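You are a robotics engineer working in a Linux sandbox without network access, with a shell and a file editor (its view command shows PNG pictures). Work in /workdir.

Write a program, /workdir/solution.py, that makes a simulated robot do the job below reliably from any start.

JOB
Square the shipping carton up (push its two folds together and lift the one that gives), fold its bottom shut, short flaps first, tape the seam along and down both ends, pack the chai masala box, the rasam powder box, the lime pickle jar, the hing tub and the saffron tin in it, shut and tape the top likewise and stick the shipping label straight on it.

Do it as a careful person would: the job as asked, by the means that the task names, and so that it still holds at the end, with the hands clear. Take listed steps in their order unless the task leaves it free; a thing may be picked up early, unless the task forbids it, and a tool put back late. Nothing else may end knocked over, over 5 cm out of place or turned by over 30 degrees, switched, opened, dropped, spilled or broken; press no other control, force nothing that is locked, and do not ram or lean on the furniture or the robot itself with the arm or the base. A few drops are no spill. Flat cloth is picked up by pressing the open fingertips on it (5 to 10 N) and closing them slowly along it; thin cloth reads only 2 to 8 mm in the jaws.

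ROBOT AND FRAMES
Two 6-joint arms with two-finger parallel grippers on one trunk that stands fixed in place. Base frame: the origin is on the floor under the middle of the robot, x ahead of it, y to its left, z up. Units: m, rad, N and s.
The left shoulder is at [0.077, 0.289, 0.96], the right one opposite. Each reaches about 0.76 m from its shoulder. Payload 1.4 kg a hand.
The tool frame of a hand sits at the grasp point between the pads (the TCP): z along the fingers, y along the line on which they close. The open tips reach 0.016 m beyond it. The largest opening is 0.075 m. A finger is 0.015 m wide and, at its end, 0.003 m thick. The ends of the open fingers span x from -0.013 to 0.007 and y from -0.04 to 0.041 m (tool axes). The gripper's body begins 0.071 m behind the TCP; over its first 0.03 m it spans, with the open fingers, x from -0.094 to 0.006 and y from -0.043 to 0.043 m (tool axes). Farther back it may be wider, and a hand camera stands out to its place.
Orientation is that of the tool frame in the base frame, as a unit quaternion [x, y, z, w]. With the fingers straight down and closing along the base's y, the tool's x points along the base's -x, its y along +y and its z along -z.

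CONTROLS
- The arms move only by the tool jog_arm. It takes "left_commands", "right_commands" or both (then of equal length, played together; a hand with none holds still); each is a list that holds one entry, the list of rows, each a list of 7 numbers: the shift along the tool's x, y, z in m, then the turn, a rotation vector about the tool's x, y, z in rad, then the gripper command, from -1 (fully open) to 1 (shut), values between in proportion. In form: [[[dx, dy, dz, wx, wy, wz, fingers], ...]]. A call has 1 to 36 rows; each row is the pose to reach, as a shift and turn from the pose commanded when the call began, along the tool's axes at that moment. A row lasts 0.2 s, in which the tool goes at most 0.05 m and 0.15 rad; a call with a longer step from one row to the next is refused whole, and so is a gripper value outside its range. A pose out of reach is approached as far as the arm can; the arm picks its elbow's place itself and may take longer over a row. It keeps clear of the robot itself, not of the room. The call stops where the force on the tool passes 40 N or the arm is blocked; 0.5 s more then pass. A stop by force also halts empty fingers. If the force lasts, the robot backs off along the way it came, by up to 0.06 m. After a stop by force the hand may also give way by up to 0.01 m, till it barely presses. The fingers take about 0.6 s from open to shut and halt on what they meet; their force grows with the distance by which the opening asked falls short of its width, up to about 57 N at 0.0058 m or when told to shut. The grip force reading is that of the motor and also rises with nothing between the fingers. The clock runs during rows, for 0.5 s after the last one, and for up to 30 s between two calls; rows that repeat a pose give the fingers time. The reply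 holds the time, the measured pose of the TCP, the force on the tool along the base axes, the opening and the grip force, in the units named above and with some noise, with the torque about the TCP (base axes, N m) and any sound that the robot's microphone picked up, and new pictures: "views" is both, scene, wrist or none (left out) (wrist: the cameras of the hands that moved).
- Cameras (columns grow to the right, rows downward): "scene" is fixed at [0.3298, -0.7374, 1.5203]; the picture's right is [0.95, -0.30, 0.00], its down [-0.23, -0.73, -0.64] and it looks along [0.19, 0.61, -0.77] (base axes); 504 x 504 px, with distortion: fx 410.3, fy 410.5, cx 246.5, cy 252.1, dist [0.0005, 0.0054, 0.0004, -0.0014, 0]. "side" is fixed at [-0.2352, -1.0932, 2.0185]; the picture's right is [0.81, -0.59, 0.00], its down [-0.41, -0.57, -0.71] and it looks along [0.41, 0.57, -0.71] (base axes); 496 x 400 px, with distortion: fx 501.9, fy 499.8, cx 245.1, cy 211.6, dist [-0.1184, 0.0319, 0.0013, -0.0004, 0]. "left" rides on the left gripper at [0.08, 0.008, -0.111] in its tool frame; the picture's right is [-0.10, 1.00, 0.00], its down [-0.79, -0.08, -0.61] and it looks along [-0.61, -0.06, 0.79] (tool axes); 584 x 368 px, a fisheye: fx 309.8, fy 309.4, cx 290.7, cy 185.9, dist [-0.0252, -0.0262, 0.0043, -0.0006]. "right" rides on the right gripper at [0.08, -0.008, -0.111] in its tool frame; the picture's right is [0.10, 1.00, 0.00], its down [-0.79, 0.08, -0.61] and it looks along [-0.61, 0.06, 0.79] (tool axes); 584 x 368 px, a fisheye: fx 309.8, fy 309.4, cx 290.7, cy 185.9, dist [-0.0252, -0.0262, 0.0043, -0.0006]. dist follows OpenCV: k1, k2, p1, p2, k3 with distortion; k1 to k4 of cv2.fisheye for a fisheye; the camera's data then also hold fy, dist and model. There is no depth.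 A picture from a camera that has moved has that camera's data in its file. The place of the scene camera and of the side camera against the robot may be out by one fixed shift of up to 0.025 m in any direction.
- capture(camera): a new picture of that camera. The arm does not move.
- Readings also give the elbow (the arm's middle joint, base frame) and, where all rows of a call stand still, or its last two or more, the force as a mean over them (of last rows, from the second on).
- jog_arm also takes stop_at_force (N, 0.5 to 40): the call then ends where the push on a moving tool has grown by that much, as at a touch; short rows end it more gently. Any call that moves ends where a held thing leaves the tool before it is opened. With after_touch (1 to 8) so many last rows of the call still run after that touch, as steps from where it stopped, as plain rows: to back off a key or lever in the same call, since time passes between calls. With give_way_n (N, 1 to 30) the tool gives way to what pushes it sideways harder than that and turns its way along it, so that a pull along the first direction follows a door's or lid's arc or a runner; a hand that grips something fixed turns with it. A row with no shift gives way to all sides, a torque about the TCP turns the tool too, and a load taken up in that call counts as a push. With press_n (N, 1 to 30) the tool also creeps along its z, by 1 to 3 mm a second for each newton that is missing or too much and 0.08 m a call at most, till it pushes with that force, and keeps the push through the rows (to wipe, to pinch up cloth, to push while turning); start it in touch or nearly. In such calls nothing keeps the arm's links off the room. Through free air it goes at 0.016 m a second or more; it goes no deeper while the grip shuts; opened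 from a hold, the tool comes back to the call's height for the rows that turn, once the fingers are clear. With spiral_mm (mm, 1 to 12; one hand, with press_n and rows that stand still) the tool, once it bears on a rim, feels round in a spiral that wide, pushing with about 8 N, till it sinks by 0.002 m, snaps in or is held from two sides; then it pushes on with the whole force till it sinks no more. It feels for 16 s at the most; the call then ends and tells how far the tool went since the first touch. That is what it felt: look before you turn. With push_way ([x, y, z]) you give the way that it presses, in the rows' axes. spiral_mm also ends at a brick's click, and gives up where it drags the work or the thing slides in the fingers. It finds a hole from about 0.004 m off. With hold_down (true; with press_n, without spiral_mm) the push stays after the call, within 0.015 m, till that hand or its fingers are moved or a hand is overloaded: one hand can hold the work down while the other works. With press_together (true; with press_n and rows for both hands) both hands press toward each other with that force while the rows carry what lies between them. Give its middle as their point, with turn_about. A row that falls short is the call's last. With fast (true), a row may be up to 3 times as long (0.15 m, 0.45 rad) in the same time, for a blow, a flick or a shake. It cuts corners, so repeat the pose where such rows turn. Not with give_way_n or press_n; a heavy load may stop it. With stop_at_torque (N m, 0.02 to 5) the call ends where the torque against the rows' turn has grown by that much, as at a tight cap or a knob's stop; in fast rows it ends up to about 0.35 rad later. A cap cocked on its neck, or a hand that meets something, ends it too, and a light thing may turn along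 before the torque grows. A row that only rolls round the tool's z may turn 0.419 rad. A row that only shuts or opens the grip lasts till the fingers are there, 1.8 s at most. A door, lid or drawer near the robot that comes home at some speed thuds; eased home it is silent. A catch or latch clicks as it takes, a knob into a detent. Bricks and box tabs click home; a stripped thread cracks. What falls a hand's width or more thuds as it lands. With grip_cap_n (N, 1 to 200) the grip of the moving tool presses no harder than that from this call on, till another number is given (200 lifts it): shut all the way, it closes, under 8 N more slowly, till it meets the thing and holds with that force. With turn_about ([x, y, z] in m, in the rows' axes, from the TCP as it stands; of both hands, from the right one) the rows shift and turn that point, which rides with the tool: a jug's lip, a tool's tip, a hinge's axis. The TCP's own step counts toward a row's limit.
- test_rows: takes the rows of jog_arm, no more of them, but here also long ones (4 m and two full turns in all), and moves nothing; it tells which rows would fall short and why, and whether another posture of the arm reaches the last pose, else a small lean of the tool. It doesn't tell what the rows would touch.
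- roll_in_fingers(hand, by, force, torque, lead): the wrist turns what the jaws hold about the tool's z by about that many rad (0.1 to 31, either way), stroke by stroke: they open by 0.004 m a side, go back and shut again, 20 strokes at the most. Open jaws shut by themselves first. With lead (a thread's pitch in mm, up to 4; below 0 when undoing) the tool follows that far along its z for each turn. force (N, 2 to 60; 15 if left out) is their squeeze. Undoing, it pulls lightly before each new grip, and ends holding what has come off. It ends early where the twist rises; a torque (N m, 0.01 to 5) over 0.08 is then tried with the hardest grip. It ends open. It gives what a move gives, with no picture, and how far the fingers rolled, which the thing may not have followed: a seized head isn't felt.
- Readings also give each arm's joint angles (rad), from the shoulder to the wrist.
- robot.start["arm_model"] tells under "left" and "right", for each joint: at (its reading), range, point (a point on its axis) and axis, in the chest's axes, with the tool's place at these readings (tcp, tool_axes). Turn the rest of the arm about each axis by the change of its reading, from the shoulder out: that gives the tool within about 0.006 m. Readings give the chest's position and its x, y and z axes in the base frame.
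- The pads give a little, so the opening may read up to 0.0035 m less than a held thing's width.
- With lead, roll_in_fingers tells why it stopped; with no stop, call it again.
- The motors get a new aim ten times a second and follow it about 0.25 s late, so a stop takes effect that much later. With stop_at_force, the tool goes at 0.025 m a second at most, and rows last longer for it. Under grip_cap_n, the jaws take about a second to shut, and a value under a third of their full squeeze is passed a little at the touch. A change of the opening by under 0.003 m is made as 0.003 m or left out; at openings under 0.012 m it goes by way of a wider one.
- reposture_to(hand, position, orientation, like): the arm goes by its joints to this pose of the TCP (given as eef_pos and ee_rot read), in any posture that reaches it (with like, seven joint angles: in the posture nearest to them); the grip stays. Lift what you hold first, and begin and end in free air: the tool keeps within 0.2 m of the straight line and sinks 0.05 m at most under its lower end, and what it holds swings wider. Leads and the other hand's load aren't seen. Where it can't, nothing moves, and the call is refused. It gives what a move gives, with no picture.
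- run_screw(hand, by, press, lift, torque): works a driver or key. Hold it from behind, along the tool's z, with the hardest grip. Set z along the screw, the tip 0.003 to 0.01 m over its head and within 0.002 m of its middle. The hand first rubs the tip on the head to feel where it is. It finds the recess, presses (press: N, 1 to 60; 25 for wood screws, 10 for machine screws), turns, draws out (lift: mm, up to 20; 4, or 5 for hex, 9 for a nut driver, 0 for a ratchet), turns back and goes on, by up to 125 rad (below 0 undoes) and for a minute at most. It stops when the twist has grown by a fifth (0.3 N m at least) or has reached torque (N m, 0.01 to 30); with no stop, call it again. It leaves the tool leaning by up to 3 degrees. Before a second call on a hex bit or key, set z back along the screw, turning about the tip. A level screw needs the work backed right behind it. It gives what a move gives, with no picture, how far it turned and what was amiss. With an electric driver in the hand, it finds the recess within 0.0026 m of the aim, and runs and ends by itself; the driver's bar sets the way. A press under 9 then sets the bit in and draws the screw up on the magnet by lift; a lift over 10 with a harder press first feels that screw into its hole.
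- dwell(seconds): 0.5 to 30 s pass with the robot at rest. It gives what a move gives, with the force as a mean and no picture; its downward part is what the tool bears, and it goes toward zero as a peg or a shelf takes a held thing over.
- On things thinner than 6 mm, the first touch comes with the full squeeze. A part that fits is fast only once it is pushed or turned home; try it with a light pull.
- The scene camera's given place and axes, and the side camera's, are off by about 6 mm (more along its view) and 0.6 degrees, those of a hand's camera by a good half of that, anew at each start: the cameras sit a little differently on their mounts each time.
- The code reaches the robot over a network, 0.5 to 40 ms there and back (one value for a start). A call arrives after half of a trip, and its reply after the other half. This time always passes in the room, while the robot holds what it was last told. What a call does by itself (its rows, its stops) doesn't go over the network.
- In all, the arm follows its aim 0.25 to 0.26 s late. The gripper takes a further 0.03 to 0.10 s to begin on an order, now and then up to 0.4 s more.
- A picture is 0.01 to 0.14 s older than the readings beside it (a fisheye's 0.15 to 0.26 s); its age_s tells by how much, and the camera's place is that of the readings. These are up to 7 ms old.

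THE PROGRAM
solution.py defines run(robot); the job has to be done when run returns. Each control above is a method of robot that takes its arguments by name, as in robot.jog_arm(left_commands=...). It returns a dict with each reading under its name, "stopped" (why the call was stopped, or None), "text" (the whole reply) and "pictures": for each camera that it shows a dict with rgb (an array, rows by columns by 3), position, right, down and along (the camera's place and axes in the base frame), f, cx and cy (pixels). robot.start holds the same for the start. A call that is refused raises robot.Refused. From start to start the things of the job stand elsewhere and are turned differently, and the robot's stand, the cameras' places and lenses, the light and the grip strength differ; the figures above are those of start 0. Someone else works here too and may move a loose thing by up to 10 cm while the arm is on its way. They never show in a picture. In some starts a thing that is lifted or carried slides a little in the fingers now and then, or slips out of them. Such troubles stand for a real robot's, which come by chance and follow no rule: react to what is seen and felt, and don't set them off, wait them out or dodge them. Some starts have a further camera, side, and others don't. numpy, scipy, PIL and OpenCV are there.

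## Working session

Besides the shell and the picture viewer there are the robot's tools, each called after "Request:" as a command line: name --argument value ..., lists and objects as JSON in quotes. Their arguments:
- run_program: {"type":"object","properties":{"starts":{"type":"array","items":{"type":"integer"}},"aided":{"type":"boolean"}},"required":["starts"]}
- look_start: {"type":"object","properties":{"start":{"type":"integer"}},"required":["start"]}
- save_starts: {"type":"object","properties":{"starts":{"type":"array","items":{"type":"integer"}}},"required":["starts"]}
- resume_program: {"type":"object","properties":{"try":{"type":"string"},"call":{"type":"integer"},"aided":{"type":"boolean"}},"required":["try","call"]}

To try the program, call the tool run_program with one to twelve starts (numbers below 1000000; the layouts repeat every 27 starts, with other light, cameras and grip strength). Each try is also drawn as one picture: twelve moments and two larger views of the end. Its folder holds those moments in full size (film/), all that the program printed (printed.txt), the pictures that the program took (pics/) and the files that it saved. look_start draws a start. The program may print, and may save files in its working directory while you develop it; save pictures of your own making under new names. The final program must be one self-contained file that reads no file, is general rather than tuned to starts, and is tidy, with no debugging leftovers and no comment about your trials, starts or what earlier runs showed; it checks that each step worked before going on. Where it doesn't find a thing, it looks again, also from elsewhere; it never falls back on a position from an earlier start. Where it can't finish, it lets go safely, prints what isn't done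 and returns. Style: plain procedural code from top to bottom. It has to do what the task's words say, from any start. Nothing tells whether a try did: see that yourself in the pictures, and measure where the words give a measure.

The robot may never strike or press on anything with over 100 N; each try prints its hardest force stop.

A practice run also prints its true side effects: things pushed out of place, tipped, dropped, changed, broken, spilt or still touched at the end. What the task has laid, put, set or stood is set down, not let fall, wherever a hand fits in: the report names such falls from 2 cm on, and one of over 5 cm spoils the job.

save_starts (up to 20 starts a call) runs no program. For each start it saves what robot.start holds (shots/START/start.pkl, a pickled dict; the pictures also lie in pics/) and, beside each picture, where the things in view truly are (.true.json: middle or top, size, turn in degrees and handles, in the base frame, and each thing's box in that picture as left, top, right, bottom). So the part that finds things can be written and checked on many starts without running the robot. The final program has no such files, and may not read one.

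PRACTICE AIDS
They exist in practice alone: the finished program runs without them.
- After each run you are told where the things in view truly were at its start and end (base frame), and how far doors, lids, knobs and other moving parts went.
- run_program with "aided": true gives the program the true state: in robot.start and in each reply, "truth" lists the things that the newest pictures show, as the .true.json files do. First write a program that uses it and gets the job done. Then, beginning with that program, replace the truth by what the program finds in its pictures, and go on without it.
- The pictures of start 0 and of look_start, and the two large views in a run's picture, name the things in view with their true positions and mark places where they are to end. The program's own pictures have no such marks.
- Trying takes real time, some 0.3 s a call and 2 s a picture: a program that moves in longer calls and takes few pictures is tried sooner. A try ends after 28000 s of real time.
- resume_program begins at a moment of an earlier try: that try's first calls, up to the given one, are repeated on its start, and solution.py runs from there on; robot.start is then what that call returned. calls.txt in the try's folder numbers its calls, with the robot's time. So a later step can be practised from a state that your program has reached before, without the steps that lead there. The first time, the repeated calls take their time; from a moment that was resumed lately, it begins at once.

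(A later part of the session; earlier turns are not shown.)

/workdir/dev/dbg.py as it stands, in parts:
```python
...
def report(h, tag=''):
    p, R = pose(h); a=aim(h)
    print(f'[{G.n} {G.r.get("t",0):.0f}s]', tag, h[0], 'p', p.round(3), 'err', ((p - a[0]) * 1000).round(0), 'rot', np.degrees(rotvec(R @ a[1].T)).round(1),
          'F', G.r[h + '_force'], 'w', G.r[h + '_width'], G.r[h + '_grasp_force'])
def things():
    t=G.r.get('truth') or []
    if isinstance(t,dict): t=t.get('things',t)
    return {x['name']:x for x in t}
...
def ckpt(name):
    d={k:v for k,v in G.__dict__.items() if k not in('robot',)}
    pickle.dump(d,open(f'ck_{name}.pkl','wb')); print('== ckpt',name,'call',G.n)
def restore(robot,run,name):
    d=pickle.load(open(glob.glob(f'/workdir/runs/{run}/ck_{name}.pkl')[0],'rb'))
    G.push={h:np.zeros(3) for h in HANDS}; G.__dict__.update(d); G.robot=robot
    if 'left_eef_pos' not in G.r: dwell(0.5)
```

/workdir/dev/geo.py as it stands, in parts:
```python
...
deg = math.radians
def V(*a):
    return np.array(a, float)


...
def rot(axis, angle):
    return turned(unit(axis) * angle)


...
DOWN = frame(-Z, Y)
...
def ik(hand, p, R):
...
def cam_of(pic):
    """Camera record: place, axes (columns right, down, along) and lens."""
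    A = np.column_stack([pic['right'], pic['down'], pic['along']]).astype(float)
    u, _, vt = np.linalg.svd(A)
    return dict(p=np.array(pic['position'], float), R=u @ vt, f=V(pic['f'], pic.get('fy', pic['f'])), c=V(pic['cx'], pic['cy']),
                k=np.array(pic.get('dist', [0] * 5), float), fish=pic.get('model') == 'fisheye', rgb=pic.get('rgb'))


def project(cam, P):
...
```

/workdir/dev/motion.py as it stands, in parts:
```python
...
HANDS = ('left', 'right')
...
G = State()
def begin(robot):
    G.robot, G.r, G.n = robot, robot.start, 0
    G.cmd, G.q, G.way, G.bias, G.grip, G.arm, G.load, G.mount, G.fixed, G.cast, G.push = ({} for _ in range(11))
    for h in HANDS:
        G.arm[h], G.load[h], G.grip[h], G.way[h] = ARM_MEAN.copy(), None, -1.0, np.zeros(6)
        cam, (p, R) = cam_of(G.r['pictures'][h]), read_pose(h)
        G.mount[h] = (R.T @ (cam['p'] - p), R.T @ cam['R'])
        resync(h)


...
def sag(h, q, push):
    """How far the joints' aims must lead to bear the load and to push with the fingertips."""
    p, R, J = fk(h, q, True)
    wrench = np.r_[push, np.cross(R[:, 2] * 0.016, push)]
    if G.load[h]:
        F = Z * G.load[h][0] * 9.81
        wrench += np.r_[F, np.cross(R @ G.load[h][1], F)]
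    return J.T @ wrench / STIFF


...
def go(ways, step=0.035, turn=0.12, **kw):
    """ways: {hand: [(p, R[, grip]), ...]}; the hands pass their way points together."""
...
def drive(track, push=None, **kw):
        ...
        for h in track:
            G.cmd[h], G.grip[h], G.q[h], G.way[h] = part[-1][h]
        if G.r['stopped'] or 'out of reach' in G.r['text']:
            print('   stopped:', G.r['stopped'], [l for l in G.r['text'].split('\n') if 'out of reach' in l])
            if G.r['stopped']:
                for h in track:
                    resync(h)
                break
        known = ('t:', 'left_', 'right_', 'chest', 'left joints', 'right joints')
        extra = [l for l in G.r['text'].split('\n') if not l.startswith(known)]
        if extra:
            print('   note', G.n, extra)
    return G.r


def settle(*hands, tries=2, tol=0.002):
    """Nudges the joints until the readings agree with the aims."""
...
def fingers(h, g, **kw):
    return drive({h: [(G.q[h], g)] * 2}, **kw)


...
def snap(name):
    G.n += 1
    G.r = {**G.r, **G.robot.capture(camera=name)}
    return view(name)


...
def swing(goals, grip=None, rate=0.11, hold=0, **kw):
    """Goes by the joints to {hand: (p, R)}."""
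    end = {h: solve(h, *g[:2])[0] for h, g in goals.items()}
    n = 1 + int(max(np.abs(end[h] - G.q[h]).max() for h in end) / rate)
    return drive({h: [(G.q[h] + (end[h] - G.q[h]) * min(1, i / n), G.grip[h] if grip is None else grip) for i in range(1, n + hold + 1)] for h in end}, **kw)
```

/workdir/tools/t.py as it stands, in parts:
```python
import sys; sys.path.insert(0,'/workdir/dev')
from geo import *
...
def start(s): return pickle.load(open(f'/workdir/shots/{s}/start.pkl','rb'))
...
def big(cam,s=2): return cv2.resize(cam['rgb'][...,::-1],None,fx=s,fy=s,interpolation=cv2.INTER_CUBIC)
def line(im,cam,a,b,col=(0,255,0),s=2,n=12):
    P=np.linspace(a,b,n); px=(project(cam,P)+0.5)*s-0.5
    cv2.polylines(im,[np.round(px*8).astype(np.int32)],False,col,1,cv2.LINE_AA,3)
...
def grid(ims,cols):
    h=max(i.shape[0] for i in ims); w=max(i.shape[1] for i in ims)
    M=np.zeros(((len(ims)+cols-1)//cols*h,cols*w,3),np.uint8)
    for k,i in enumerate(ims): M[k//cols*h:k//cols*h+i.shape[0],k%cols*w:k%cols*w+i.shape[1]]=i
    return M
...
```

Request:
resume_program --try "011_start5" --call 13 --aided true

```text
start 5: the program ran to its end; ended at 83 s after 24 calls; force stops 0; side effects: none; picture: runs/022_start5/film.png
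truly, at the start (base frame, m): shipping carton middle [0.478, -0.105, 0.742], turned -90.0 degrees; chai masala box middle [0.479, 0.19, 0.777], turned -68.0 degrees; shipping carton inside top [0.433, -0.105, 0.828], turned -90.0 degrees; rasam powder box middle [0.333, 0.112, 0.777], turned 81.0 degrees; lime pickle jar middle [0.588, 0.282, 0.775], turned -138.0 degrees; hing tub middle [0.658, 0.027, 0.771], turned -71.0 degrees; saffron tin middle [0.469, 0.352, 0.758], turned 96.0 degrees; shipping label middle [0.603, 0.14, 0.815], turned -90.0 degrees; shipping carton left bottom flap middle [0.388, -0.07, 0.749], turned to 0.0 degrees (shut 90.0, open 0.0); shipping carton front bottom flap middle [0.384, -0.105, 0.742], turned to 0.0 degrees (shut 90.0, open 0.0); shipping carton left wall middle [0.478, -0.07, 0.749], turned to 2.0 degrees (shut 90.0, open 0.0); shipping carton back bottom flap middle [0.384, -0.275, 0.752], turned to 0.0 degrees (shut 90.0, open 0.0); shipping carton right bottom flap middle [0.388, -0.31, 0.745], turned to -0.0 degrees (shut 90.0, open 0.0); shipping carton back wall middle [0.478, -0.275, 0.752], turned to 178.0 degrees (shut 90.0, open 0.0); label feeder middle [0.629, 0.14, 0.777], turned -90.0 degrees; shipping carton left top flap middle [0.568, -0.07, 0.749], turned to 0.0 degrees (shut 90.0, open 0.0)
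truly, at the end (base frame, m): shipping carton middle [0.478, -0.105, 0.742], turned -90.0 degrees; chai masala box middle [0.479, 0.19, 0.777], turned -68.0 degrees; shipping carton inside top [0.433, -0.105, 0.828], turned -90.0 degrees; rasam powder box middle [0.333, 0.112, 0.777], turned 81.0 degrees; lime pickle jar middle [0.588, 0.282, 0.775], turned -138.0 degrees; hing tub middle [0.658, 0.027, 0.771], turned -71.0 degrees; saffron tin middle [0.469, 0.352, 0.758], turned 96.0 degrees; shipping label middle [0.603, 0.14, 0.815], turned -90.0 degrees; red tape gun middle [0.487, -0.526, 0.769], turned 10.0 degrees; shipping carton back top flap middle [0.572, -0.275, 0.752], turned to 0.0 degrees (shut 90.0, open 0.0); shipping carton right wall middle [0.478, -0.31, 0.745], turned to 2.0 degrees (shut 90.0, open 0.0); shipping carton left bottom flap middle [0.388, -0.07, 0.749], turned to 0.0 degrees (shut 90.0, open 0.0); shipping carton back wall middle [0.478, -0.275, 0.752], turned to 178.0 degrees (shut 90.0, open 0.0); shipping carton front bottom flap middle [0.384, -0.105, 0.742], turned to 0.0 degrees (shut 90.0, open 0.0); label feeder middle [0.629, 0.14, 0.777], turned -90.0 degrees; shipping carton left wall middle [0.478, -0.07, 0.749], turned to 2.0 degrees (shut 90.0, open 0.0)
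truly, parts that move: shipping carton left bottom flap turns from 90 (shut) to 0 (open) degrees: 0 at the start, 0 to 0 on the way, 0 at the end; shipping carton front bottom flap turns from 90 (shut) to 0 (open) degrees: 0 at the start, 0 to 0 on the way, 0 at the end; shipping carton left wall turns from 90 (shut) to 0 (open) degrees: 2 at the start, 2 to 2 on the way, 2 at the end; shipping carton back bottom flap turns from 90 (shut) to 0 (open) degrees: 0 at the start, 0 to 0 on the way, 0 at the end; shipping carton right bottom flap turns from 90 (shut) to 0 (open) degrees: -0 at the start, -0 to -0 on the way, -0 at the end; shipping carton back wall turns from 90 (shut) to 0 (open) degrees: 178 at the start, 178 to 178 on the way, 178 at the end; shipping carton left top flap turns from 90 (shut) to 0 (open) degrees: 0 at the start, 0 to 0 on the way, 0 at the end; shipping carton right wall turns from 90 (shut) to 0 (open) degrees: 2 at the start, 2 to 2 on the way, 2 at the end
{'name': 'red tape gun', 'centre': [0.487, -0.526, 0.769], 'size': [0.307, 0.125, 0.058], 'yaw': 10.0, 'tilt': 0, 'foot_top_z': [0.74, 0.798], 'handles': [[0.398, -0.559, 0.769]]}
```

```bash
cd /workdir; d=$(ls -dt runs/*/ | head -1); python3 - <<E
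import sys; sys.path.insert(0,'tools')
from t import *
cams,g=pickle.load(open('$d/cams.pkl','rb')); print(len(cams))
ims=[]
for i,c in enumerate(cams):
    im=big(c,1.5)[:380]; cv2.putText(im,str(i),(5,20),0,.7,(0,255,255),2); ims.append(im)
cv2.imwrite('v/a.png',grid(ims,2))
E
```

```text
8
```

View /workdir/v/a.png

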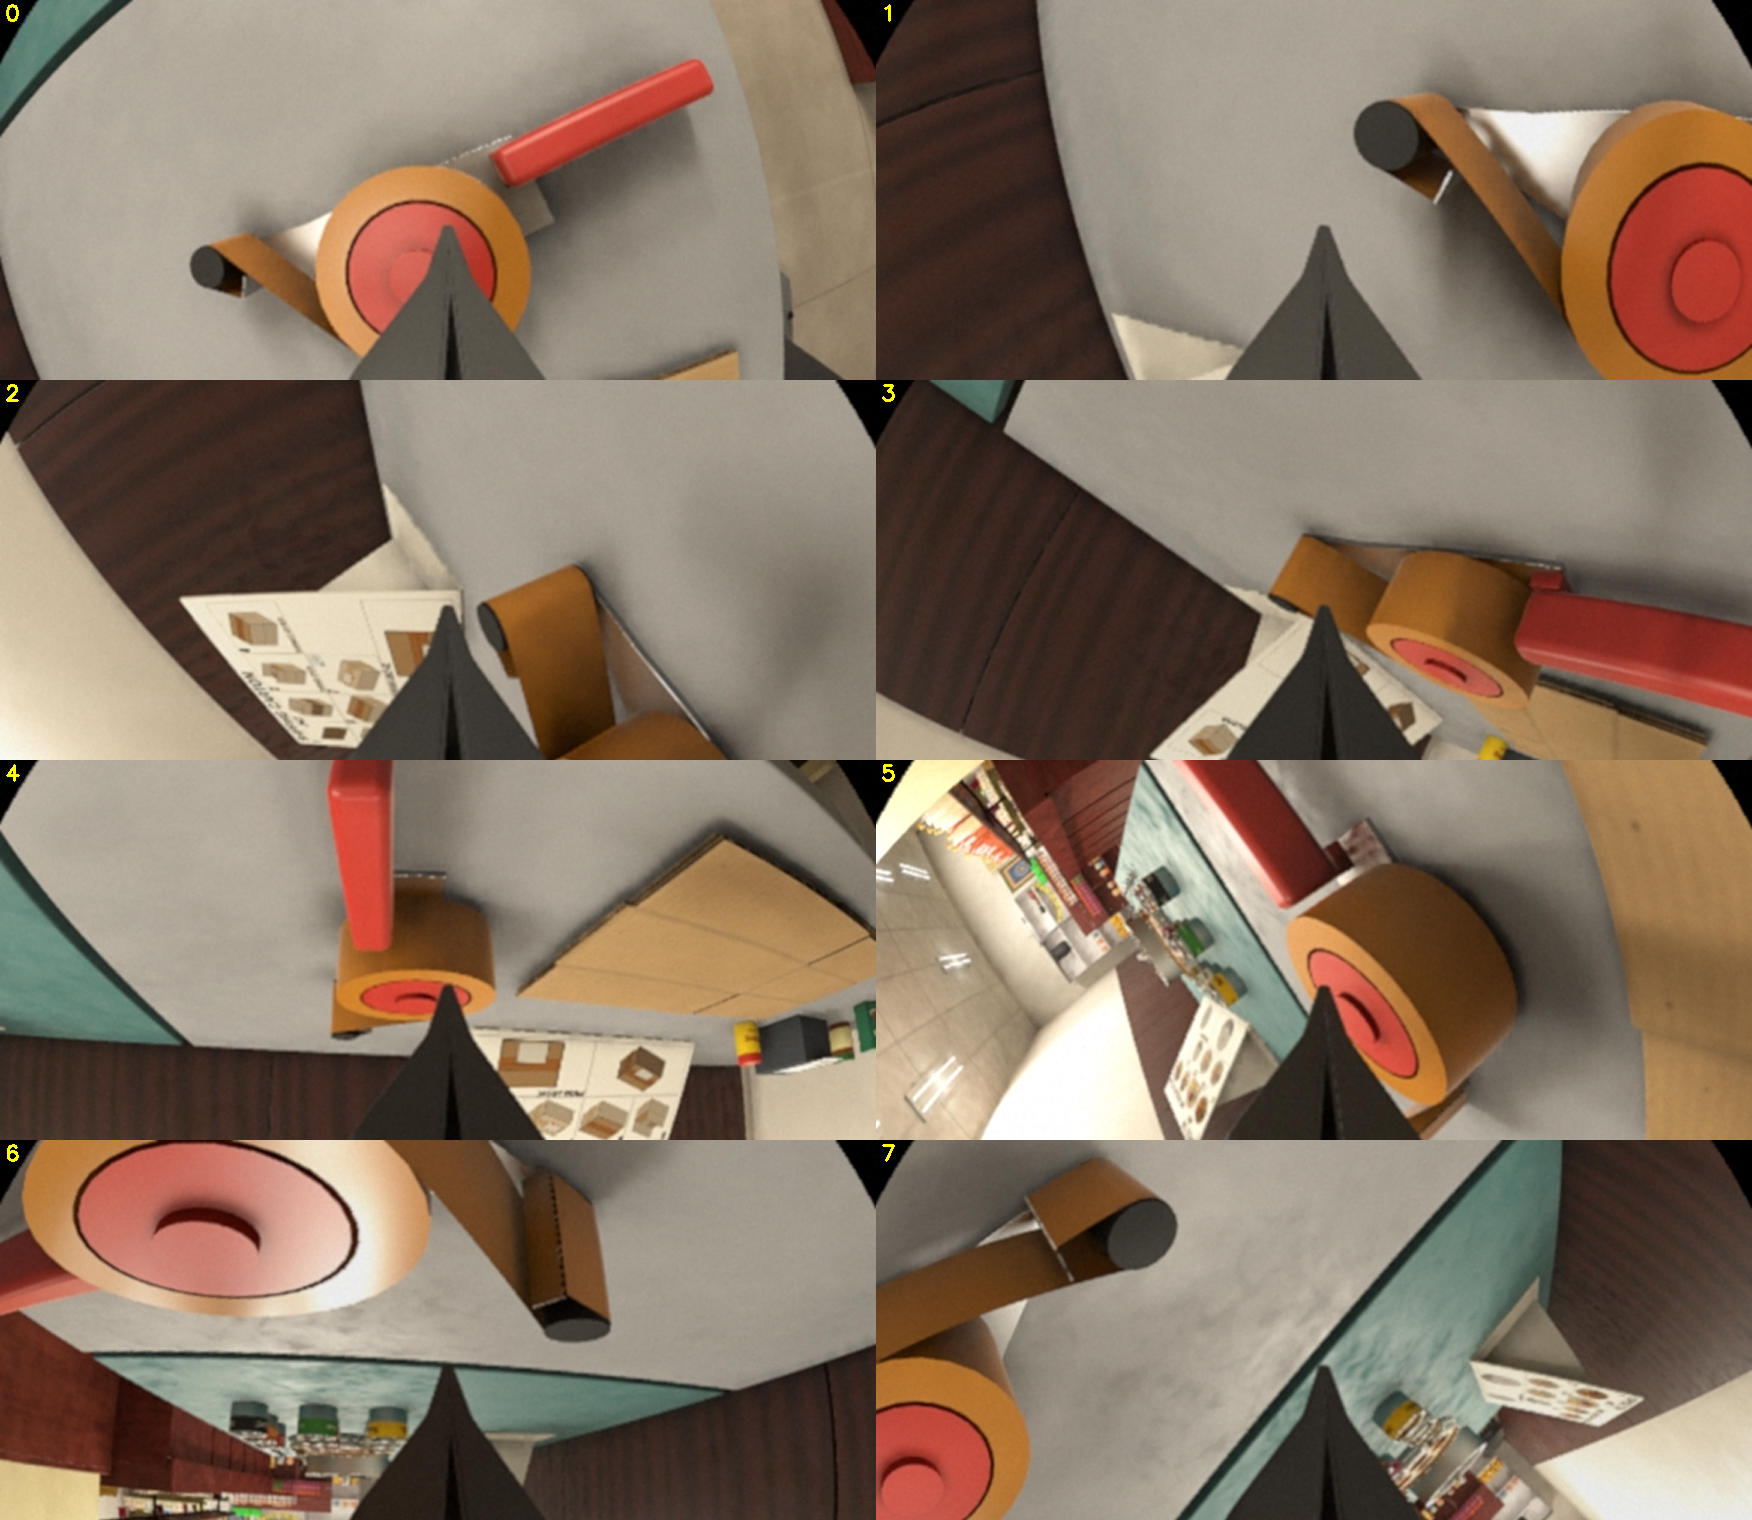

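```bash
cd /workdir; cat > tools/ortho.py <<'E'
from t import *
def ortho(cam,c,yaw,z,xr,yr,S=3000,grid=0.02):
    xs=np.arange(xr[0],xr[1],1/S); ys=np.arange(yr[1],yr[0],-1/S)
    P=np.stack([*np.meshgrid(xs,ys),np.zeros((len(ys),len(xs)))],-1)@rot(Z,yaw).T+V(c[0],c[1],z)
    px=project(cam,P).astype(np.float32)
    im=cv2.remap(cam['rgb'][...,::-1],px[...,0],px[...,1],cv2.INTER_CUBIC)
    o=im.copy()
    for x in np.arange(math.ceil(xr[0]/grid)*grid,xr[1],grid):
        u=int(round((x-xr[0])*S)); cv2.line(o,(u,0),(u,im.shape[0]),(255,255,0)); cv2.putText(im,f'{x*1000:.0f}',(u+2,12),0,.4,(255,0,0))
    for y in np.arange(math.ceil(yr[0]/grid)*grid,yr[1],grid):
        v=int(round((yr[1]-y)*S)); cv2.line(o,(0,v),(im.shape[1],v),(255,255,0)); cv2.putText(im,f'{y*1000:.0f}',(2,v-2),0,.4,(255,0,0))
    return cv2.addWeighted(im,.7,o,.3,0)
E
cd tools; python3 - <<'E'
from ortho import *
cams,g=pickle.load(open('../runs/022_start5/cams.pkl','rb'))
c=V(.487+.001,-.526+.004); y=deg(10)
a=ortho(cams[0],c,y,.794,(-.17,.17),(-.08,.08),2600); b=ortho(cams[0],c,y,.742,(-.17,.17),(-.08,.08),2600)
d=ortho(cams[0],c,y,.786,(-.17,.17),(-.08,.08),2600)
e=ortho(cams[1],c,y,.794,(.06,.18),(-.08,.0),5200,.01); f=ortho(cams[7],c,y,.794,(.06,.18),(-.08,.0),5200,.01); h=ortho(cams[6],c,y,.794,(.06,.18),(-.08,.0),5200,.01)
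cv2.imwrite('../v/a.png',np.vstack([np.hstack([x[:416],y[:416]]) for x,y in((a,e),(b,f),(d,h))]))
E
```

```text
(no output)
```

View /workdir/v/a.png

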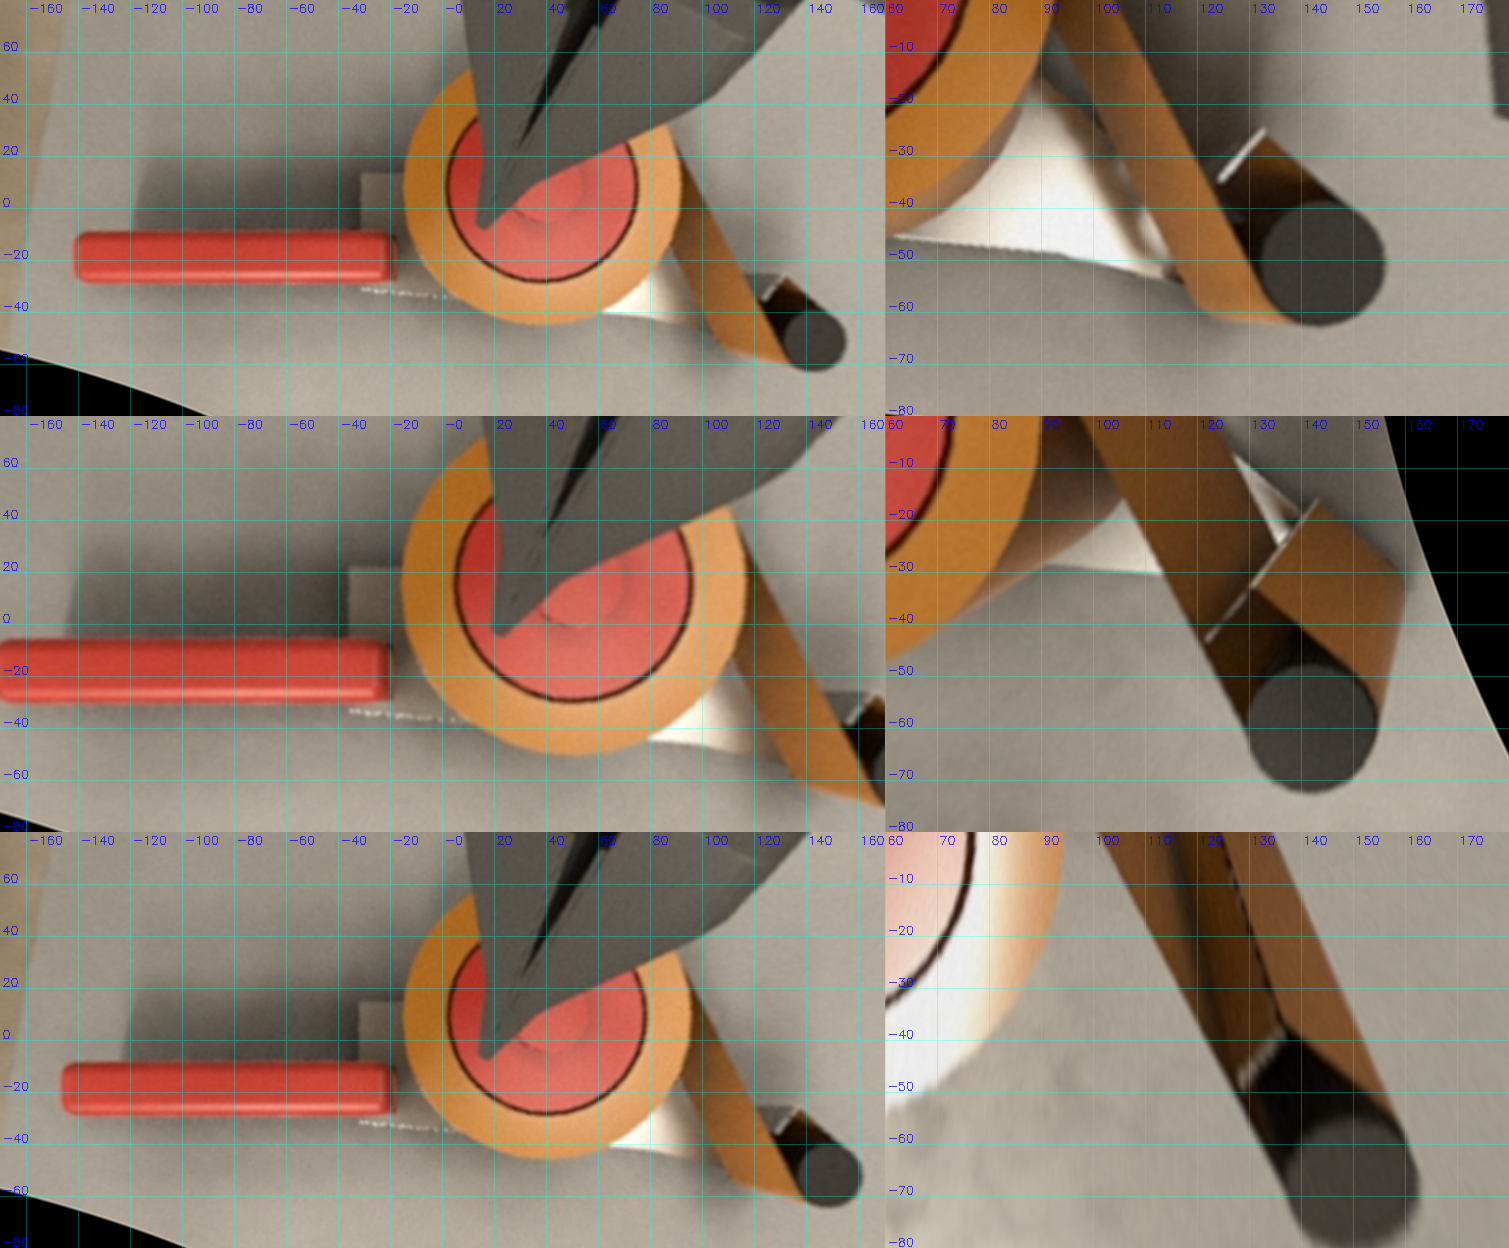

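```bash
cd /workdir
cat > tools/gunsearch.py <<'E'
from t import *
from motion import *
ROLLER=V(.1415,-.0505,0)
def grasp(gx,t,flip):
    R=rot(Y,-deg(t))@DOWN
    if flip: R=R@rot(Z,math.pi)
    return V(gx,-.019,0)+R[:,2]*0.0,R
def gun(p,s,psi):
    a=deg(psi); gx=-math.cos(a)*s-math.sin(a)*Z; gy=-math.sin(a)*s+math.cos(a)*Z
    R=np.column_stack([gx,gy,np.cross(gx,gy)]); return p-R@ROLLER,R
def path(c,s,top,p1=80,p2=45):
    e=.136
    return [(c-s*e+Z*(top-.055),p1),(c-s*e+Z*(top+.012),p1),(c+Z*(top+.012),(p1+p2)/2),(c+s*e+Z*(top+.012),p2),(c+s*e+Z*(top-.07),p2),(c+s*e+Z*(top-.07),p2+25)]
if __name__=='__main__':
  for flip in (0,1):
    for t in (-30,-15,0,15,30,45,60):
        g=grasp(-.06,t,flip)
        pk=[]
        for yaw in (-20,0,10,20,40):
            R=rot(Z,deg(yaw)); pk.append(round(ik('right',V(.5,-.55,.769)+R@g[0],R@g[1])[1],2))
        out=[]
        for gam in range(-180,180,15):
            s=rot(Z,deg(gam))@X; tot=[]
            for top in (.925,.845):
                best=(-9,)
                for x in (.40,.45,.5,.55):
                    for y in (-.35,-.28,-.21,-.15):
                        m=9
                        for p,psi in path(V(x,y,0),s,top):
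                            o,R=gun(p,s,psi); m=min(m,ik('right',o+R@g[0],R@g[1])[1])
                            if m<best[0]: break
                        best=max(best,(m,x,y))
                tot.append(best)
            out.append((min(b[0] for b in tot),gam,tot[0][1:],tot[1][1:]))
        out.sort(reverse=True)
        print(flip,t,'pick',[float(x) for x in pk],' | '.join(f'{m:.2f} g{gam} {a} {b}' for m,gam,a,b in out[:3]), 'ok:',sorted(o[1] for o in out if o[0]>0.1))
E
cd tools; python3 gunsearch.py
```

```text
0 -30 pick [-0.7, -0.66, -0.61, -0.53, -0.29] -0.75 g75 (0.5, -0.15) (0.55, -0.15) | -0.81 g60 (0.55, -0.21) (0.55, -0.28) | -0.83 g105 (0.45, -0.28) (0.5, -0.28) ok: []
0 -15 pick [-0.18, -0.19, -0.17, -0.15, -0.05] -0.64 g60 (0.45, -0.15) (0.55, -0.15) | -0.66 g45 (0.55, -0.21) (0.55, -0.28) | -0.75 g30 (0.55, -0.35) (0.55, -0.35) ok: []
0 0 pick [0.51, 0.46, 0.44, 0.41, 0.35] -0.91 g165 (0.55, -0.15) (0.55, -0.15) | -0.91 g150 (0.55, -0.15) (0.55, -0.15) | -0.91 g135 (0.55, -0.15) (0.55, -0.15) ok: []
0 15 pick [0.99, 0.89, 0.81, 0.73, 0.51] -0.09 g165 (0.45, -0.21) (0.5, -0.21) | -0.13 g150 (0.45, -0.28) (0.45, -0.35) | -0.31 g-180 (0.4, -0.15) (0.4, -0.15) ok: []
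0 30 pick [1.18, 1.22, 1.14, 0.99, 0.6] -0.11 g150 (0.45, -0.28) (0.45, -0.35) | -0.14 g165 (0.45, -0.21) (0.5, -0.15) | -0.26 g135 (0.45, -0.35) (0.45, -0.35) ok: []
0 45 pick [0.89, 1.04, 0.92, 0.83, 0.57] -0.29 g-180 (0.4, -0.15) (0.4, -0.15) | -0.33 g135 (0.5, -0.35) (0.55, -0.35) | -0.33 g165 (0.45, -0.21) (0.45, -0.21) ok: []
0 60 pick [0.61, 0.86, 0.7, 0.58, 0.47] -0.53 g165 (0.45, -0.21) (0.45, -0.28) | -0.56 g150 (0.4, -0.28) (0.45, -0.35) | -0.59 g135 (0.5, -0.35) (0.55, -0.35) ok: []
1 -30 pick [-0.9, -0.58, -0.41, -0.24, 0.02] -0.45 g105 (0.55, -0.15) (0.55, -0.15) | -0.51 g90 (0.55, -0.15) (0.55, -0.35) | -0.52 g120 (0.55, -0.15) (0.55, -0.15) ok: []
1 -15 pick [-0.86, -0.48, -0.3, -0.11, 0.25] 0.01 g105 (0.55, -0.15) (0.55, -0.15) | -0.04 g90 (0.55, -0.15) (0.55, -0.28) | -0.07 g75 (0.55, -0.35) (0.55, -0.35) ok: []
1 0 pick [-0.83, -0.41, -0.21, -0.02, 0.34] 0.52 g105 (0.55, -0.15) (0.55, -0.15) | 0.50 g90 (0.55, -0.28) (0.55, -0.21) | 0.49 g75 (0.55, -0.35) (0.55, -0.35) ok: [45, 60, 75, 90, 105, 120, 135]
1 15 pick [-0.81, -0.36, -0.15, 0.05, 0.42] 0.78 g120 (0.55, -0.21) (0.55, -0.15) | 0.77 g105 (0.55, -0.35) (0.55, -0.28) | 0.70 g90 (0.55, -0.35) (0.55, -0.35) ok: [60, 75, 90, 105, 120, 135, 150]
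1 30 pick [-0.81, -0.35, -0.13, 0.09, 0.5] 0.69 g120 (0.5, -0.28) (0.55, -0.28) | 0.68 g105 (0.5, -0.35) (0.55, -0.35) | 0.65 g135 (0.45, -0.15) (0.5, -0.15) ok: [75, 90, 105, 120, 135, 150]
1 45 pick [-0.84, -0.39, -0.16, 0.09, 0.58] 0.37 g120 (0.45, -0.21) (0.5, -0.28) | 0.37 g135 (0.4, -0.15) (0.45, -0.21) | 0.34 g105 (0.45, -0.35) (0.5, -0.35) ok: [105, 120, 135, 150]
1 60 pick [-0.9, -0.52, -0.28, 0.02, 0.48] -0.16 g120 (0.4, -0.28) (0.45, -0.28) | -0.21 g135 (0.4, -0.21) (0.4, -0.28) | -0.22 g105 (0.4, -0.35) (0.45, -0.35) ok: []
```

```bash
cd /workdir/tools; python3 - <<'E'
from ortho import *
ims=[]
for s in range(27):
    st=start(s); cam=cam_of(st['pictures']['side'])
    im=ortho(cam,V(0,0),-math.pi/2,.765,(-.05,1.0),(.18,.92),360,0.1)
    cv2.putText(im,str(s),(330,30),0,.7,(0,255,255),2); ims.append(im)
cv2.imwrite('../v/a.png',grid(ims,5))
E
```

```text
(no output)
```

View /workdir/v/a.png

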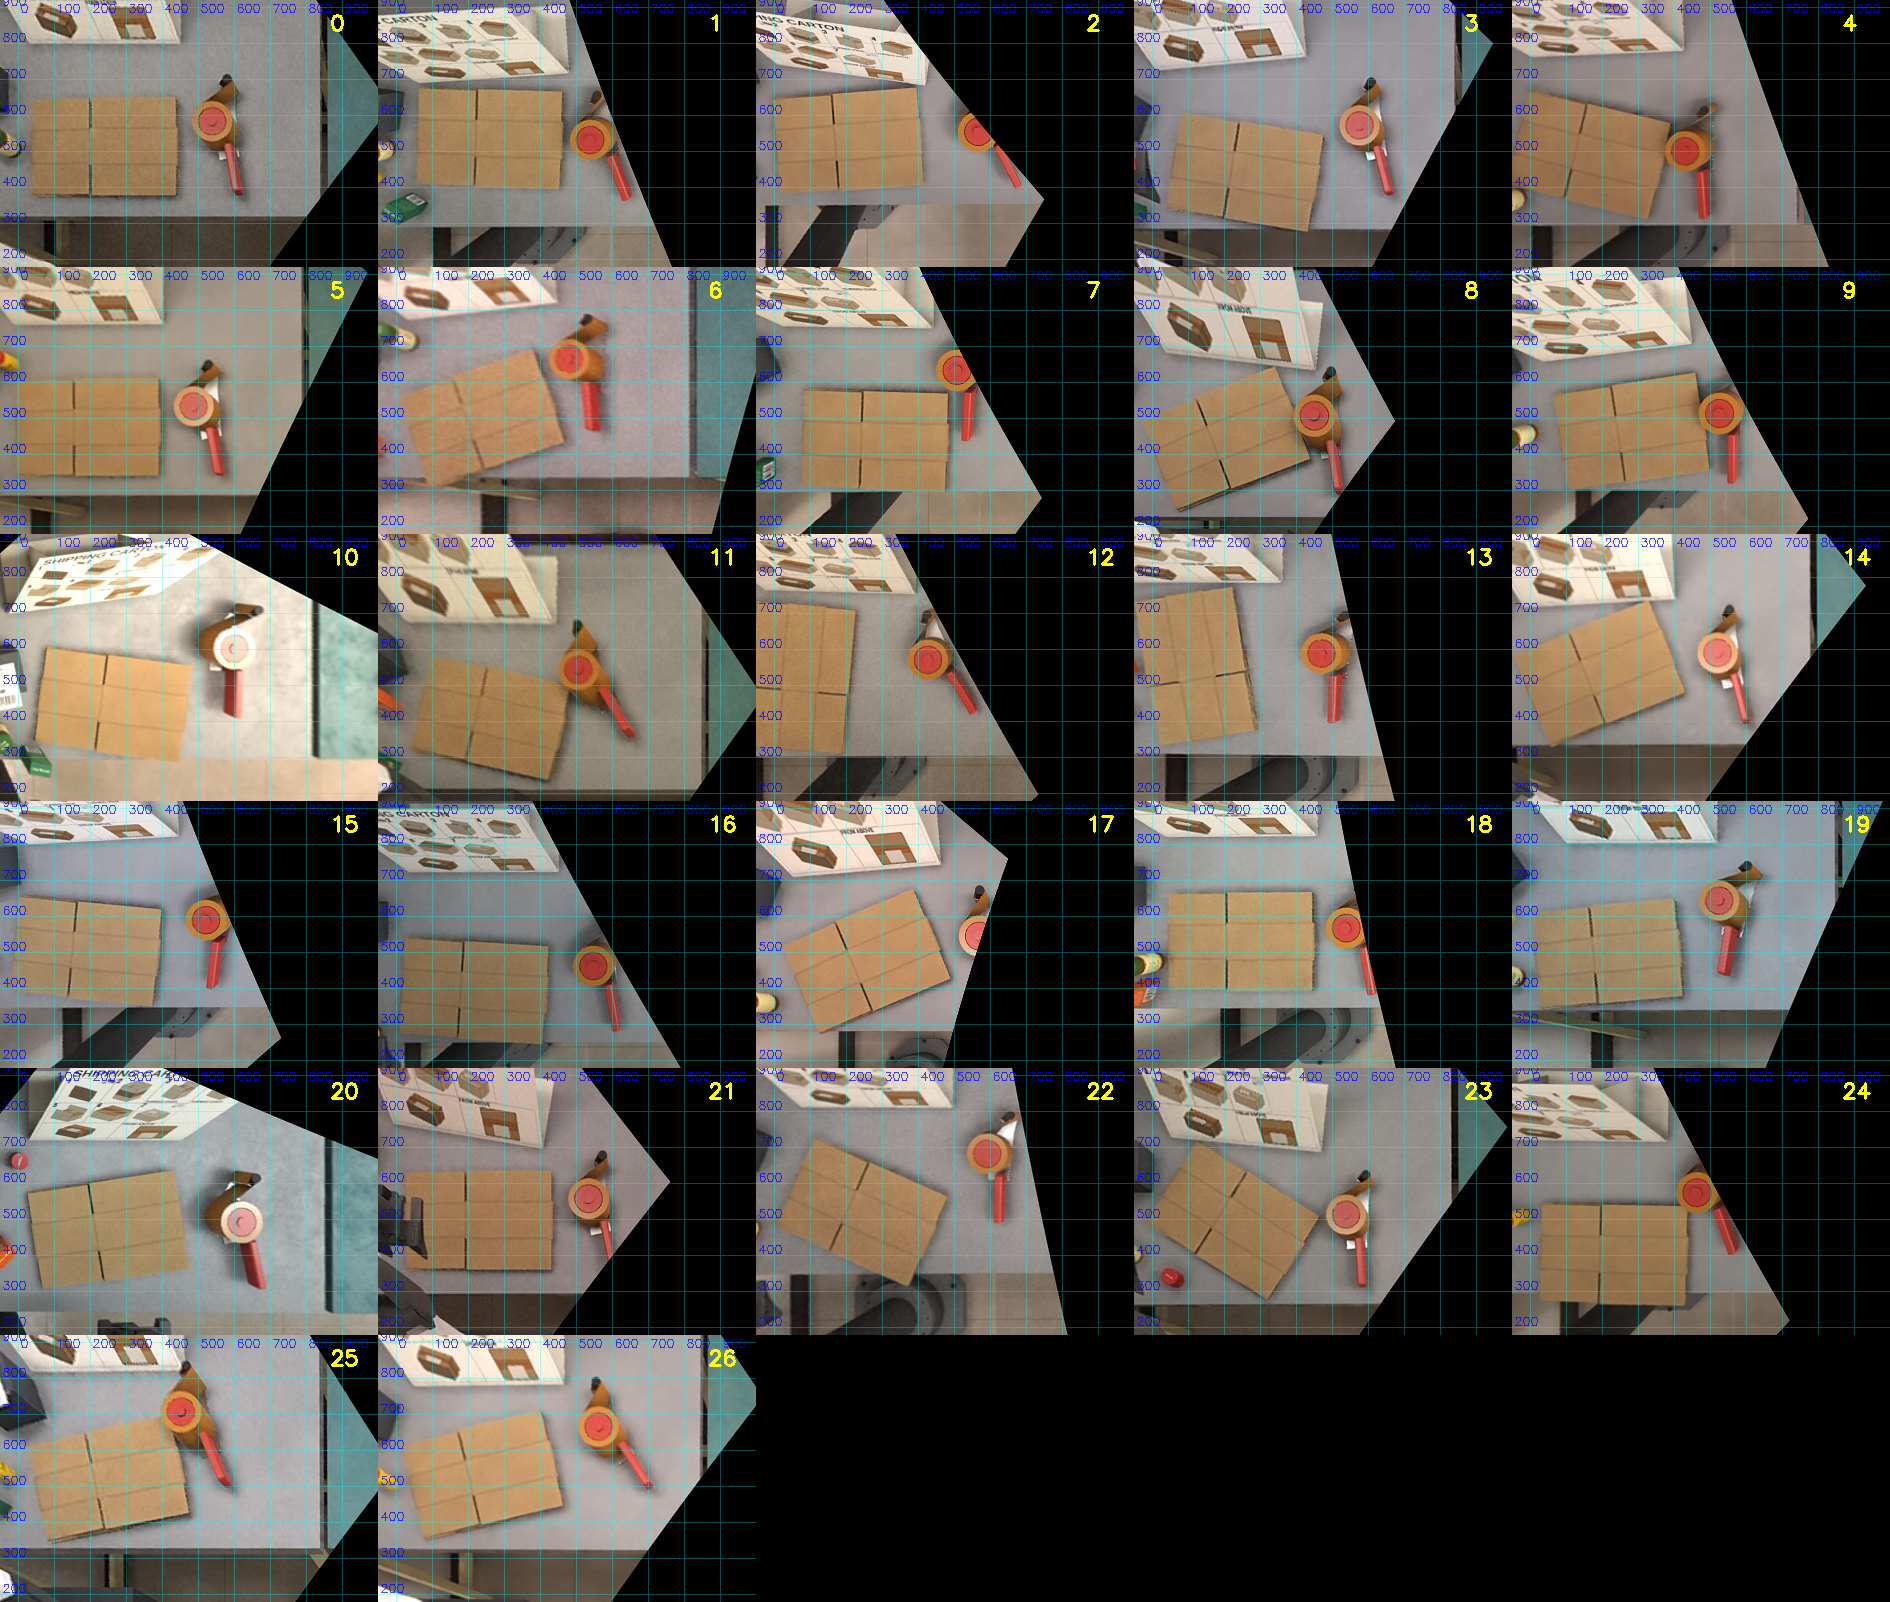

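```bash
cd /workdir
python3 - <<'E'
s=open('dev/motion.py').read()
s=s.replace("    wrench = np.r_[push, np.cross(R[:, 2] * 0.016, push)]\n","    wrench = np.r_[push, np.cross(R @ G.point[h], push)]\n")
s=s.replace("G.cast, G.push = ({} for _ in range(11))","G.cast, G.push, G.point = ({} for _ in range(12))")
s=s.replace("        cam, (p, R) = cam_of(G.r","        G.point[h] = Z * 0.016\n        cam, (p, R) = cam_of(G.r")
s=s.replace("known = ('t:',","known = ('stops so far', 't:',")
open('dev/motion.py','w').write(s)
s=open('dev/dbg.py').read()
s=s.replace("G.push={h:np.zeros(3) for h in HANDS};","G.push={h:np.zeros(3) for h in HANDS}; G.point={h:Z*.016 for h in HANDS};")
open('dev/dbg.py','w').write(s)
E
cat > solution.py <<'E'
import sys; sys.path.insert(0, '/workdir/dev')
from dbg import *
ROLLER=V(.1415,-.0505,0)
def grasp(gx,t,flip):
    R=rot(Y,-deg(t))@DOWN
    if flip: R=R@rot(Z,math.pi)
    return V(gx,-.019,-.003),R
def gun(p,s,psi):
    a=deg(psi); gx=-math.cos(a)*s-math.sin(a)*Z; gy=-math.sin(a)*s+math.cos(a)*Z
    R=np.column_stack([gx,gy,np.cross(gx,gy)]); return p-R@ROLLER,R
def on(o,g,d=0*Z): return o[0]+o[1]@g[0]+d, o[1]@g[1]
def gunrep(tag):
    t=things().get('red tape gun'); print('   gun',tag,t and {k:t[k] for k in t if k not in('name','box')})
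def run(robot):
    restore(robot,'011_start5','cal'); h='right'
    o=(V(.488,-.522,.769),rot(Z,deg(10))); g=grasp(-.05,15,0)
    swing({h:on(o,g,Z*.1)},grip=-0.3)
    go({h:[on(o,g,Z*.04)]}); settle(h); go({h:[on(o,g)]},step=.015); settle(h)
    fingers(h,1.0); report(h,'grip')
    G.load[h]=(0.3,g[1].T@(V(.02,-.005,0)-g[0]))
    go({h:[on(o,g,Z*.03)]*2},step=.01,views='scene'); report(h,'lift'); gunrep('lift')
    o=(V(.52,-.56,.769),rot(Z,deg(40)))
    go({h:[on(o,g,Z*.03)]*2},step=.02,turn=.08,views='scene'); report(h,'turned'); gunrep('turned')
    go({h:[on(o,g,Z*.004)]},step=.01); G.load[h]=None; go({h:[on(o,g)]*2}); fingers(h,-.3)
    go({h:[on(o,g,Z*.12)]},views='scene'); gunrep('put')
    t=things()['red tape gun']; o=(V(*t['centre'])+V(.001,.004,0),rot(Z,deg(t['yaw'])))
    g=grasp(-.052,30,1)
    swing({h:on(o,g,Z*.12)}); print(G.q[h])
    go({h:[on(o,g,Z*.04)]}); settle(h); go({h:[on(o,g)]},step=.015); settle(h)
    fingers(h,1.0,views='both'); report(h,'grip'); gunrep('grip')
    G.load[h]=(0.3,g[1].T@(V(.02,-.005,0)-g[0]))
    go({h:[on(o,g,Z*.05)]*2},step=.01,views='scene'); report(h,'lift'); gunrep('lift')
    go({h:[on(o,g,Z*.2)]})
    swing({h:on(gun(V(.48,-.36,.85),Y,75),g)},rate=.08,hold=2,views='both'); report(h,'up'); gunrep('up'); print(G.q[h], gun(V(.48,-.36,.85),Y,75))
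    snap('side'); G.g=g
    ckpt('gun')
E
```

```text
(no output)
```

Request:
resume_program --try "011_start5" --call 13 --aided true

```text
start 5: the program ran to its end; ended at 79 s after 25 calls; force stops 0; side effects: order gun is still touched; picture: runs/023_start5/film.png
truly, at the start (base frame, m): shipping carton middle [0.478, -0.105, 0.742], turned -90.0 degrees; chai masala box middle [0.479, 0.19, 0.777], turned -68.0 degrees; shipping carton inside top [0.433, -0.105, 0.828], turned -90.0 degrees; rasam powder box middle [0.333, 0.112, 0.777], turned 81.0 degrees; lime pickle jar middle [0.588, 0.282, 0.775], turned -138.0 degrees; hing tub middle [0.658, 0.027, 0.771], turned -71.0 degrees; saffron tin middle [0.469, 0.352, 0.758], turned 96.0 degrees; shipping label middle [0.603, 0.14, 0.815], turned -90.0 degrees; shipping carton left bottom flap middle [0.388, -0.07, 0.749], turned to 0.0 degrees (shut 90.0, open 0.0); shipping carton front bottom flap middle [0.384, -0.105, 0.742], turned to 0.0 degrees (shut 90.0, open 0.0); shipping carton left wall middle [0.478, -0.07, 0.749], turned to 2.0 degrees (shut 90.0, open 0.0); shipping carton back bottom flap middle [0.384, -0.275, 0.752], turned to 0.0 degrees (shut 90.0, open 0.0); shipping carton right bottom flap middle [0.388, -0.31, 0.745], turned to -0.0 degrees (shut 90.0, open 0.0); shipping carton back wall middle [0.478, -0.275, 0.752], turned to 178.0 degrees (shut 90.0, open 0.0); label feeder middle [0.629, 0.14, 0.777], turned -90.0 degrees; shipping carton left top flap middle [0.568, -0.07, 0.749], turned to 0.0 degrees (shut 90.0, open 0.0)
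truly, at the end (base frame, m): shipping carton middle [0.478, -0.105, 0.742], turned -90.0 degrees; chai masala box middle [0.479, 0.19, 0.777], turned -68.0 degrees; shipping carton inside top [0.433, -0.105, 0.828], turned -90.0 degrees; rasam powder box middle [0.333, 0.112, 0.777], turned 81.0 degrees; lime pickle jar middle [0.588, 0.282, 0.775], turned -138.0 degrees; hing tub middle [0.658, 0.027, 0.771], turned -71.0 degrees; saffron tin middle [0.469, 0.352, 0.758], turned 96.0 degrees; shipping label middle [0.603, 0.14, 0.815], turned -90.0 degrees; red tape gun middle [0.476, -0.37, 0.976], turned -113.0 degrees; shipping carton back wall middle [0.478, -0.275, 0.752], turned to 178.0 degrees (shut 90.0, open 0.0); shipping carton back top flap middle [0.572, -0.275, 0.752], turned to 0.0 degrees (shut 90.0, open 0.0); shipping carton right bottom flap middle [0.388, -0.31, 0.745], turned to -0.0 degrees (shut 90.0, open 0.0); shipping carton back bottom flap middle [0.384, -0.275, 0.752], turned to 0.0 degrees (shut 90.0, open 0.0); shipping carton front top flap middle [0.572, -0.105, 0.742], turned to 0.0 degrees (shut 90.0, open 0.0); shipping carton left bottom flap middle [0.388, -0.07, 0.749], turned to 0.0 degrees (shut 90.0, open 0.0); shipping carton front bottom flap middle [0.384, -0.105, 0.742], turned to 0.0 degrees (shut 90.0, open 0.0)
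truly, parts that move: shipping carton left bottom flap turns from 90 (shut) to 0 (open) degrees: 0 at the start, 0 to 0 on the way, 0 at the end; shipping carton front bottom flap turns from 90 (shut) to 0 (open) degrees: 0 at the start, 0 to 0 on the way, 0 at the end; shipping carton left wall turns from 90 (shut) to 0 (open) degrees: 2 at the start, 2 to 2 on the way, 2 at the end; shipping carton back bottom flap turns from 90 (shut) to 0 (open) degrees: 0 at the start, 0 to 0 on the way, 0 at the end; shipping carton right bottom flap turns from 90 (shut) to 0 (open) degrees: -0 at the start, -0 to -0 on the way, -0 at the end; shipping carton back wall turns from 90 (shut) to 0 (open) degrees: 178 at the start, 178 to 178 on the way, 178 at the end; shipping carton left top flap turns from 90 (shut) to 0 (open) degrees: 0 at the start, 0 to 0 on the way, 0 at the end; shipping carton right wall turns from 90 (shut) to 0 (open) degrees: 2 at the start, 2 to 2 on the way, 2 at the end
[20 46s] grip r p [ 0.443 -0.549  0.766] err [ 1.  0. -0.] rot [-0.1  0.1  0. ] F [-5.3, 4.3, 1.0] w 0.0219 59.5
[21 47s] lift r p [ 0.438 -0.545  0.781] err [ -4.   4. -15.] rot [1.1 1.8 0.2] F [0.2, 0.3, -7.9] w 0.0219 58.7
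   gun lift {'centre': [0.481, -0.521, 0.782], 'size': [0.307, 0.125, 0.058], 'yaw': 10.0, 'tilt': 2, 'foot_top_z': [0.746, 0.817], 'handles': [[0.392, -0.554, 0.784]]}
[22 49s] turned r p [ 0.494 -0.609  0.793] err [-0. -2. -3.] rot [-0.9  0.9 -0.4] F [-8.5, 5.6, -3.7] w 0.0219 59.0
   gun turned {'centre': [0.518, -0.565, 0.795], 'size': [0.307, 0.125, 0.058], 'yaw': 39.0, 'tilt': 1, 'foot_top_z': [0.762, 0.827], 'handles': [[0.457, -0.637, 0.797]]}
   !! reach right 0 -0.053 [-0.63  1.3   0.24  1.53  1.32 -1.31] [ 0.4939 -0.6067  0.886 ]
   !! reach right 0 -0.141 [-0.63  1.25  0.24  1.59  1.32 -1.31] [ 0.4939 -0.6067  0.886 ]
   gun put {'centre': [0.52, -0.565, 0.769], 'size': [0.307, 0.125, 0.058], 'yaw': 39.0, 'tilt': 0, 'foot_top_z': [0.74, 0.798], 'handles': [[0.459, -0.638, 0.769]]}
[-0.8623  1.1114  0.6969  1.3184  1.0496  1.606 ]
[34 69s] grip r p [ 0.495 -0.611  0.765] err [ 3. -2. -1.] rot [-0.2 -0.4 -0.6] F [-1.3, -0.7, 4.3] w 0.0219 59.2
   gun grip {'centre': [0.525, -0.564, 0.772], 'size': [0.307, 0.125, 0.058], 'yaw': 38.0, 'tilt': 4, 'foot_top_z': [0.732, 0.812], 'handles': [[0.463, -0.636, 0.765]]}
[35 71s] lift r p [ 0.491 -0.6    0.793] err [ -1.   9. -23.] rot [ 2.6  1.8 -0.3] F [1.6, -2.4, -6.2] w 0.0219 58.8
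   gun lift {'centre': [0.52, -0.554, 0.798], 'size': [0.307, 0.125, 0.058], 'yaw': 38.0, 'tilt': 5, 'foot_top_z': [0.755, 0.841], 'handles': [[0.458, -0.626, 0.791]]}
   !! reach right 0 -0.111 [-0.86  1.24  0.24  1.65  1.05  1.61] [ 0.4925 -0.6085  0.966 ]
   !! reach right 0 -0.165 [-0.86  1.19  0.24  1.7   1.05  1.61] [ 0.4925 -0.6085  0.966 ]
[37 79s] up r p [ 0.489 -0.335  1.027] err [  6.   6. -18.] rot [0.1 3.7 0.3] F [5.6, -0.7, -2.5] w 0.0219 59.1
   gun up {'centre': [0.476, -0.37, 0.976], 'size': [0.307, 0.125, 0.058], 'yaw': -113.0, 'tilt': 83, 'foot_top_z': [0.809, 1.142], 'handles': [[0.487, -0.328, 1.06]]}
[-0.0385 -0.1489  2.0658  0.164   1.669  -0.2451] (array([ 0.48  , -0.3722,  0.9997]), array([[-0.    ,  0.    , -1.    ],
       [-0.2588, -0.9659,  0.    ],
       [-0.9659,  0.2588,  0.    ]]))
== ckpt gun call 38
```

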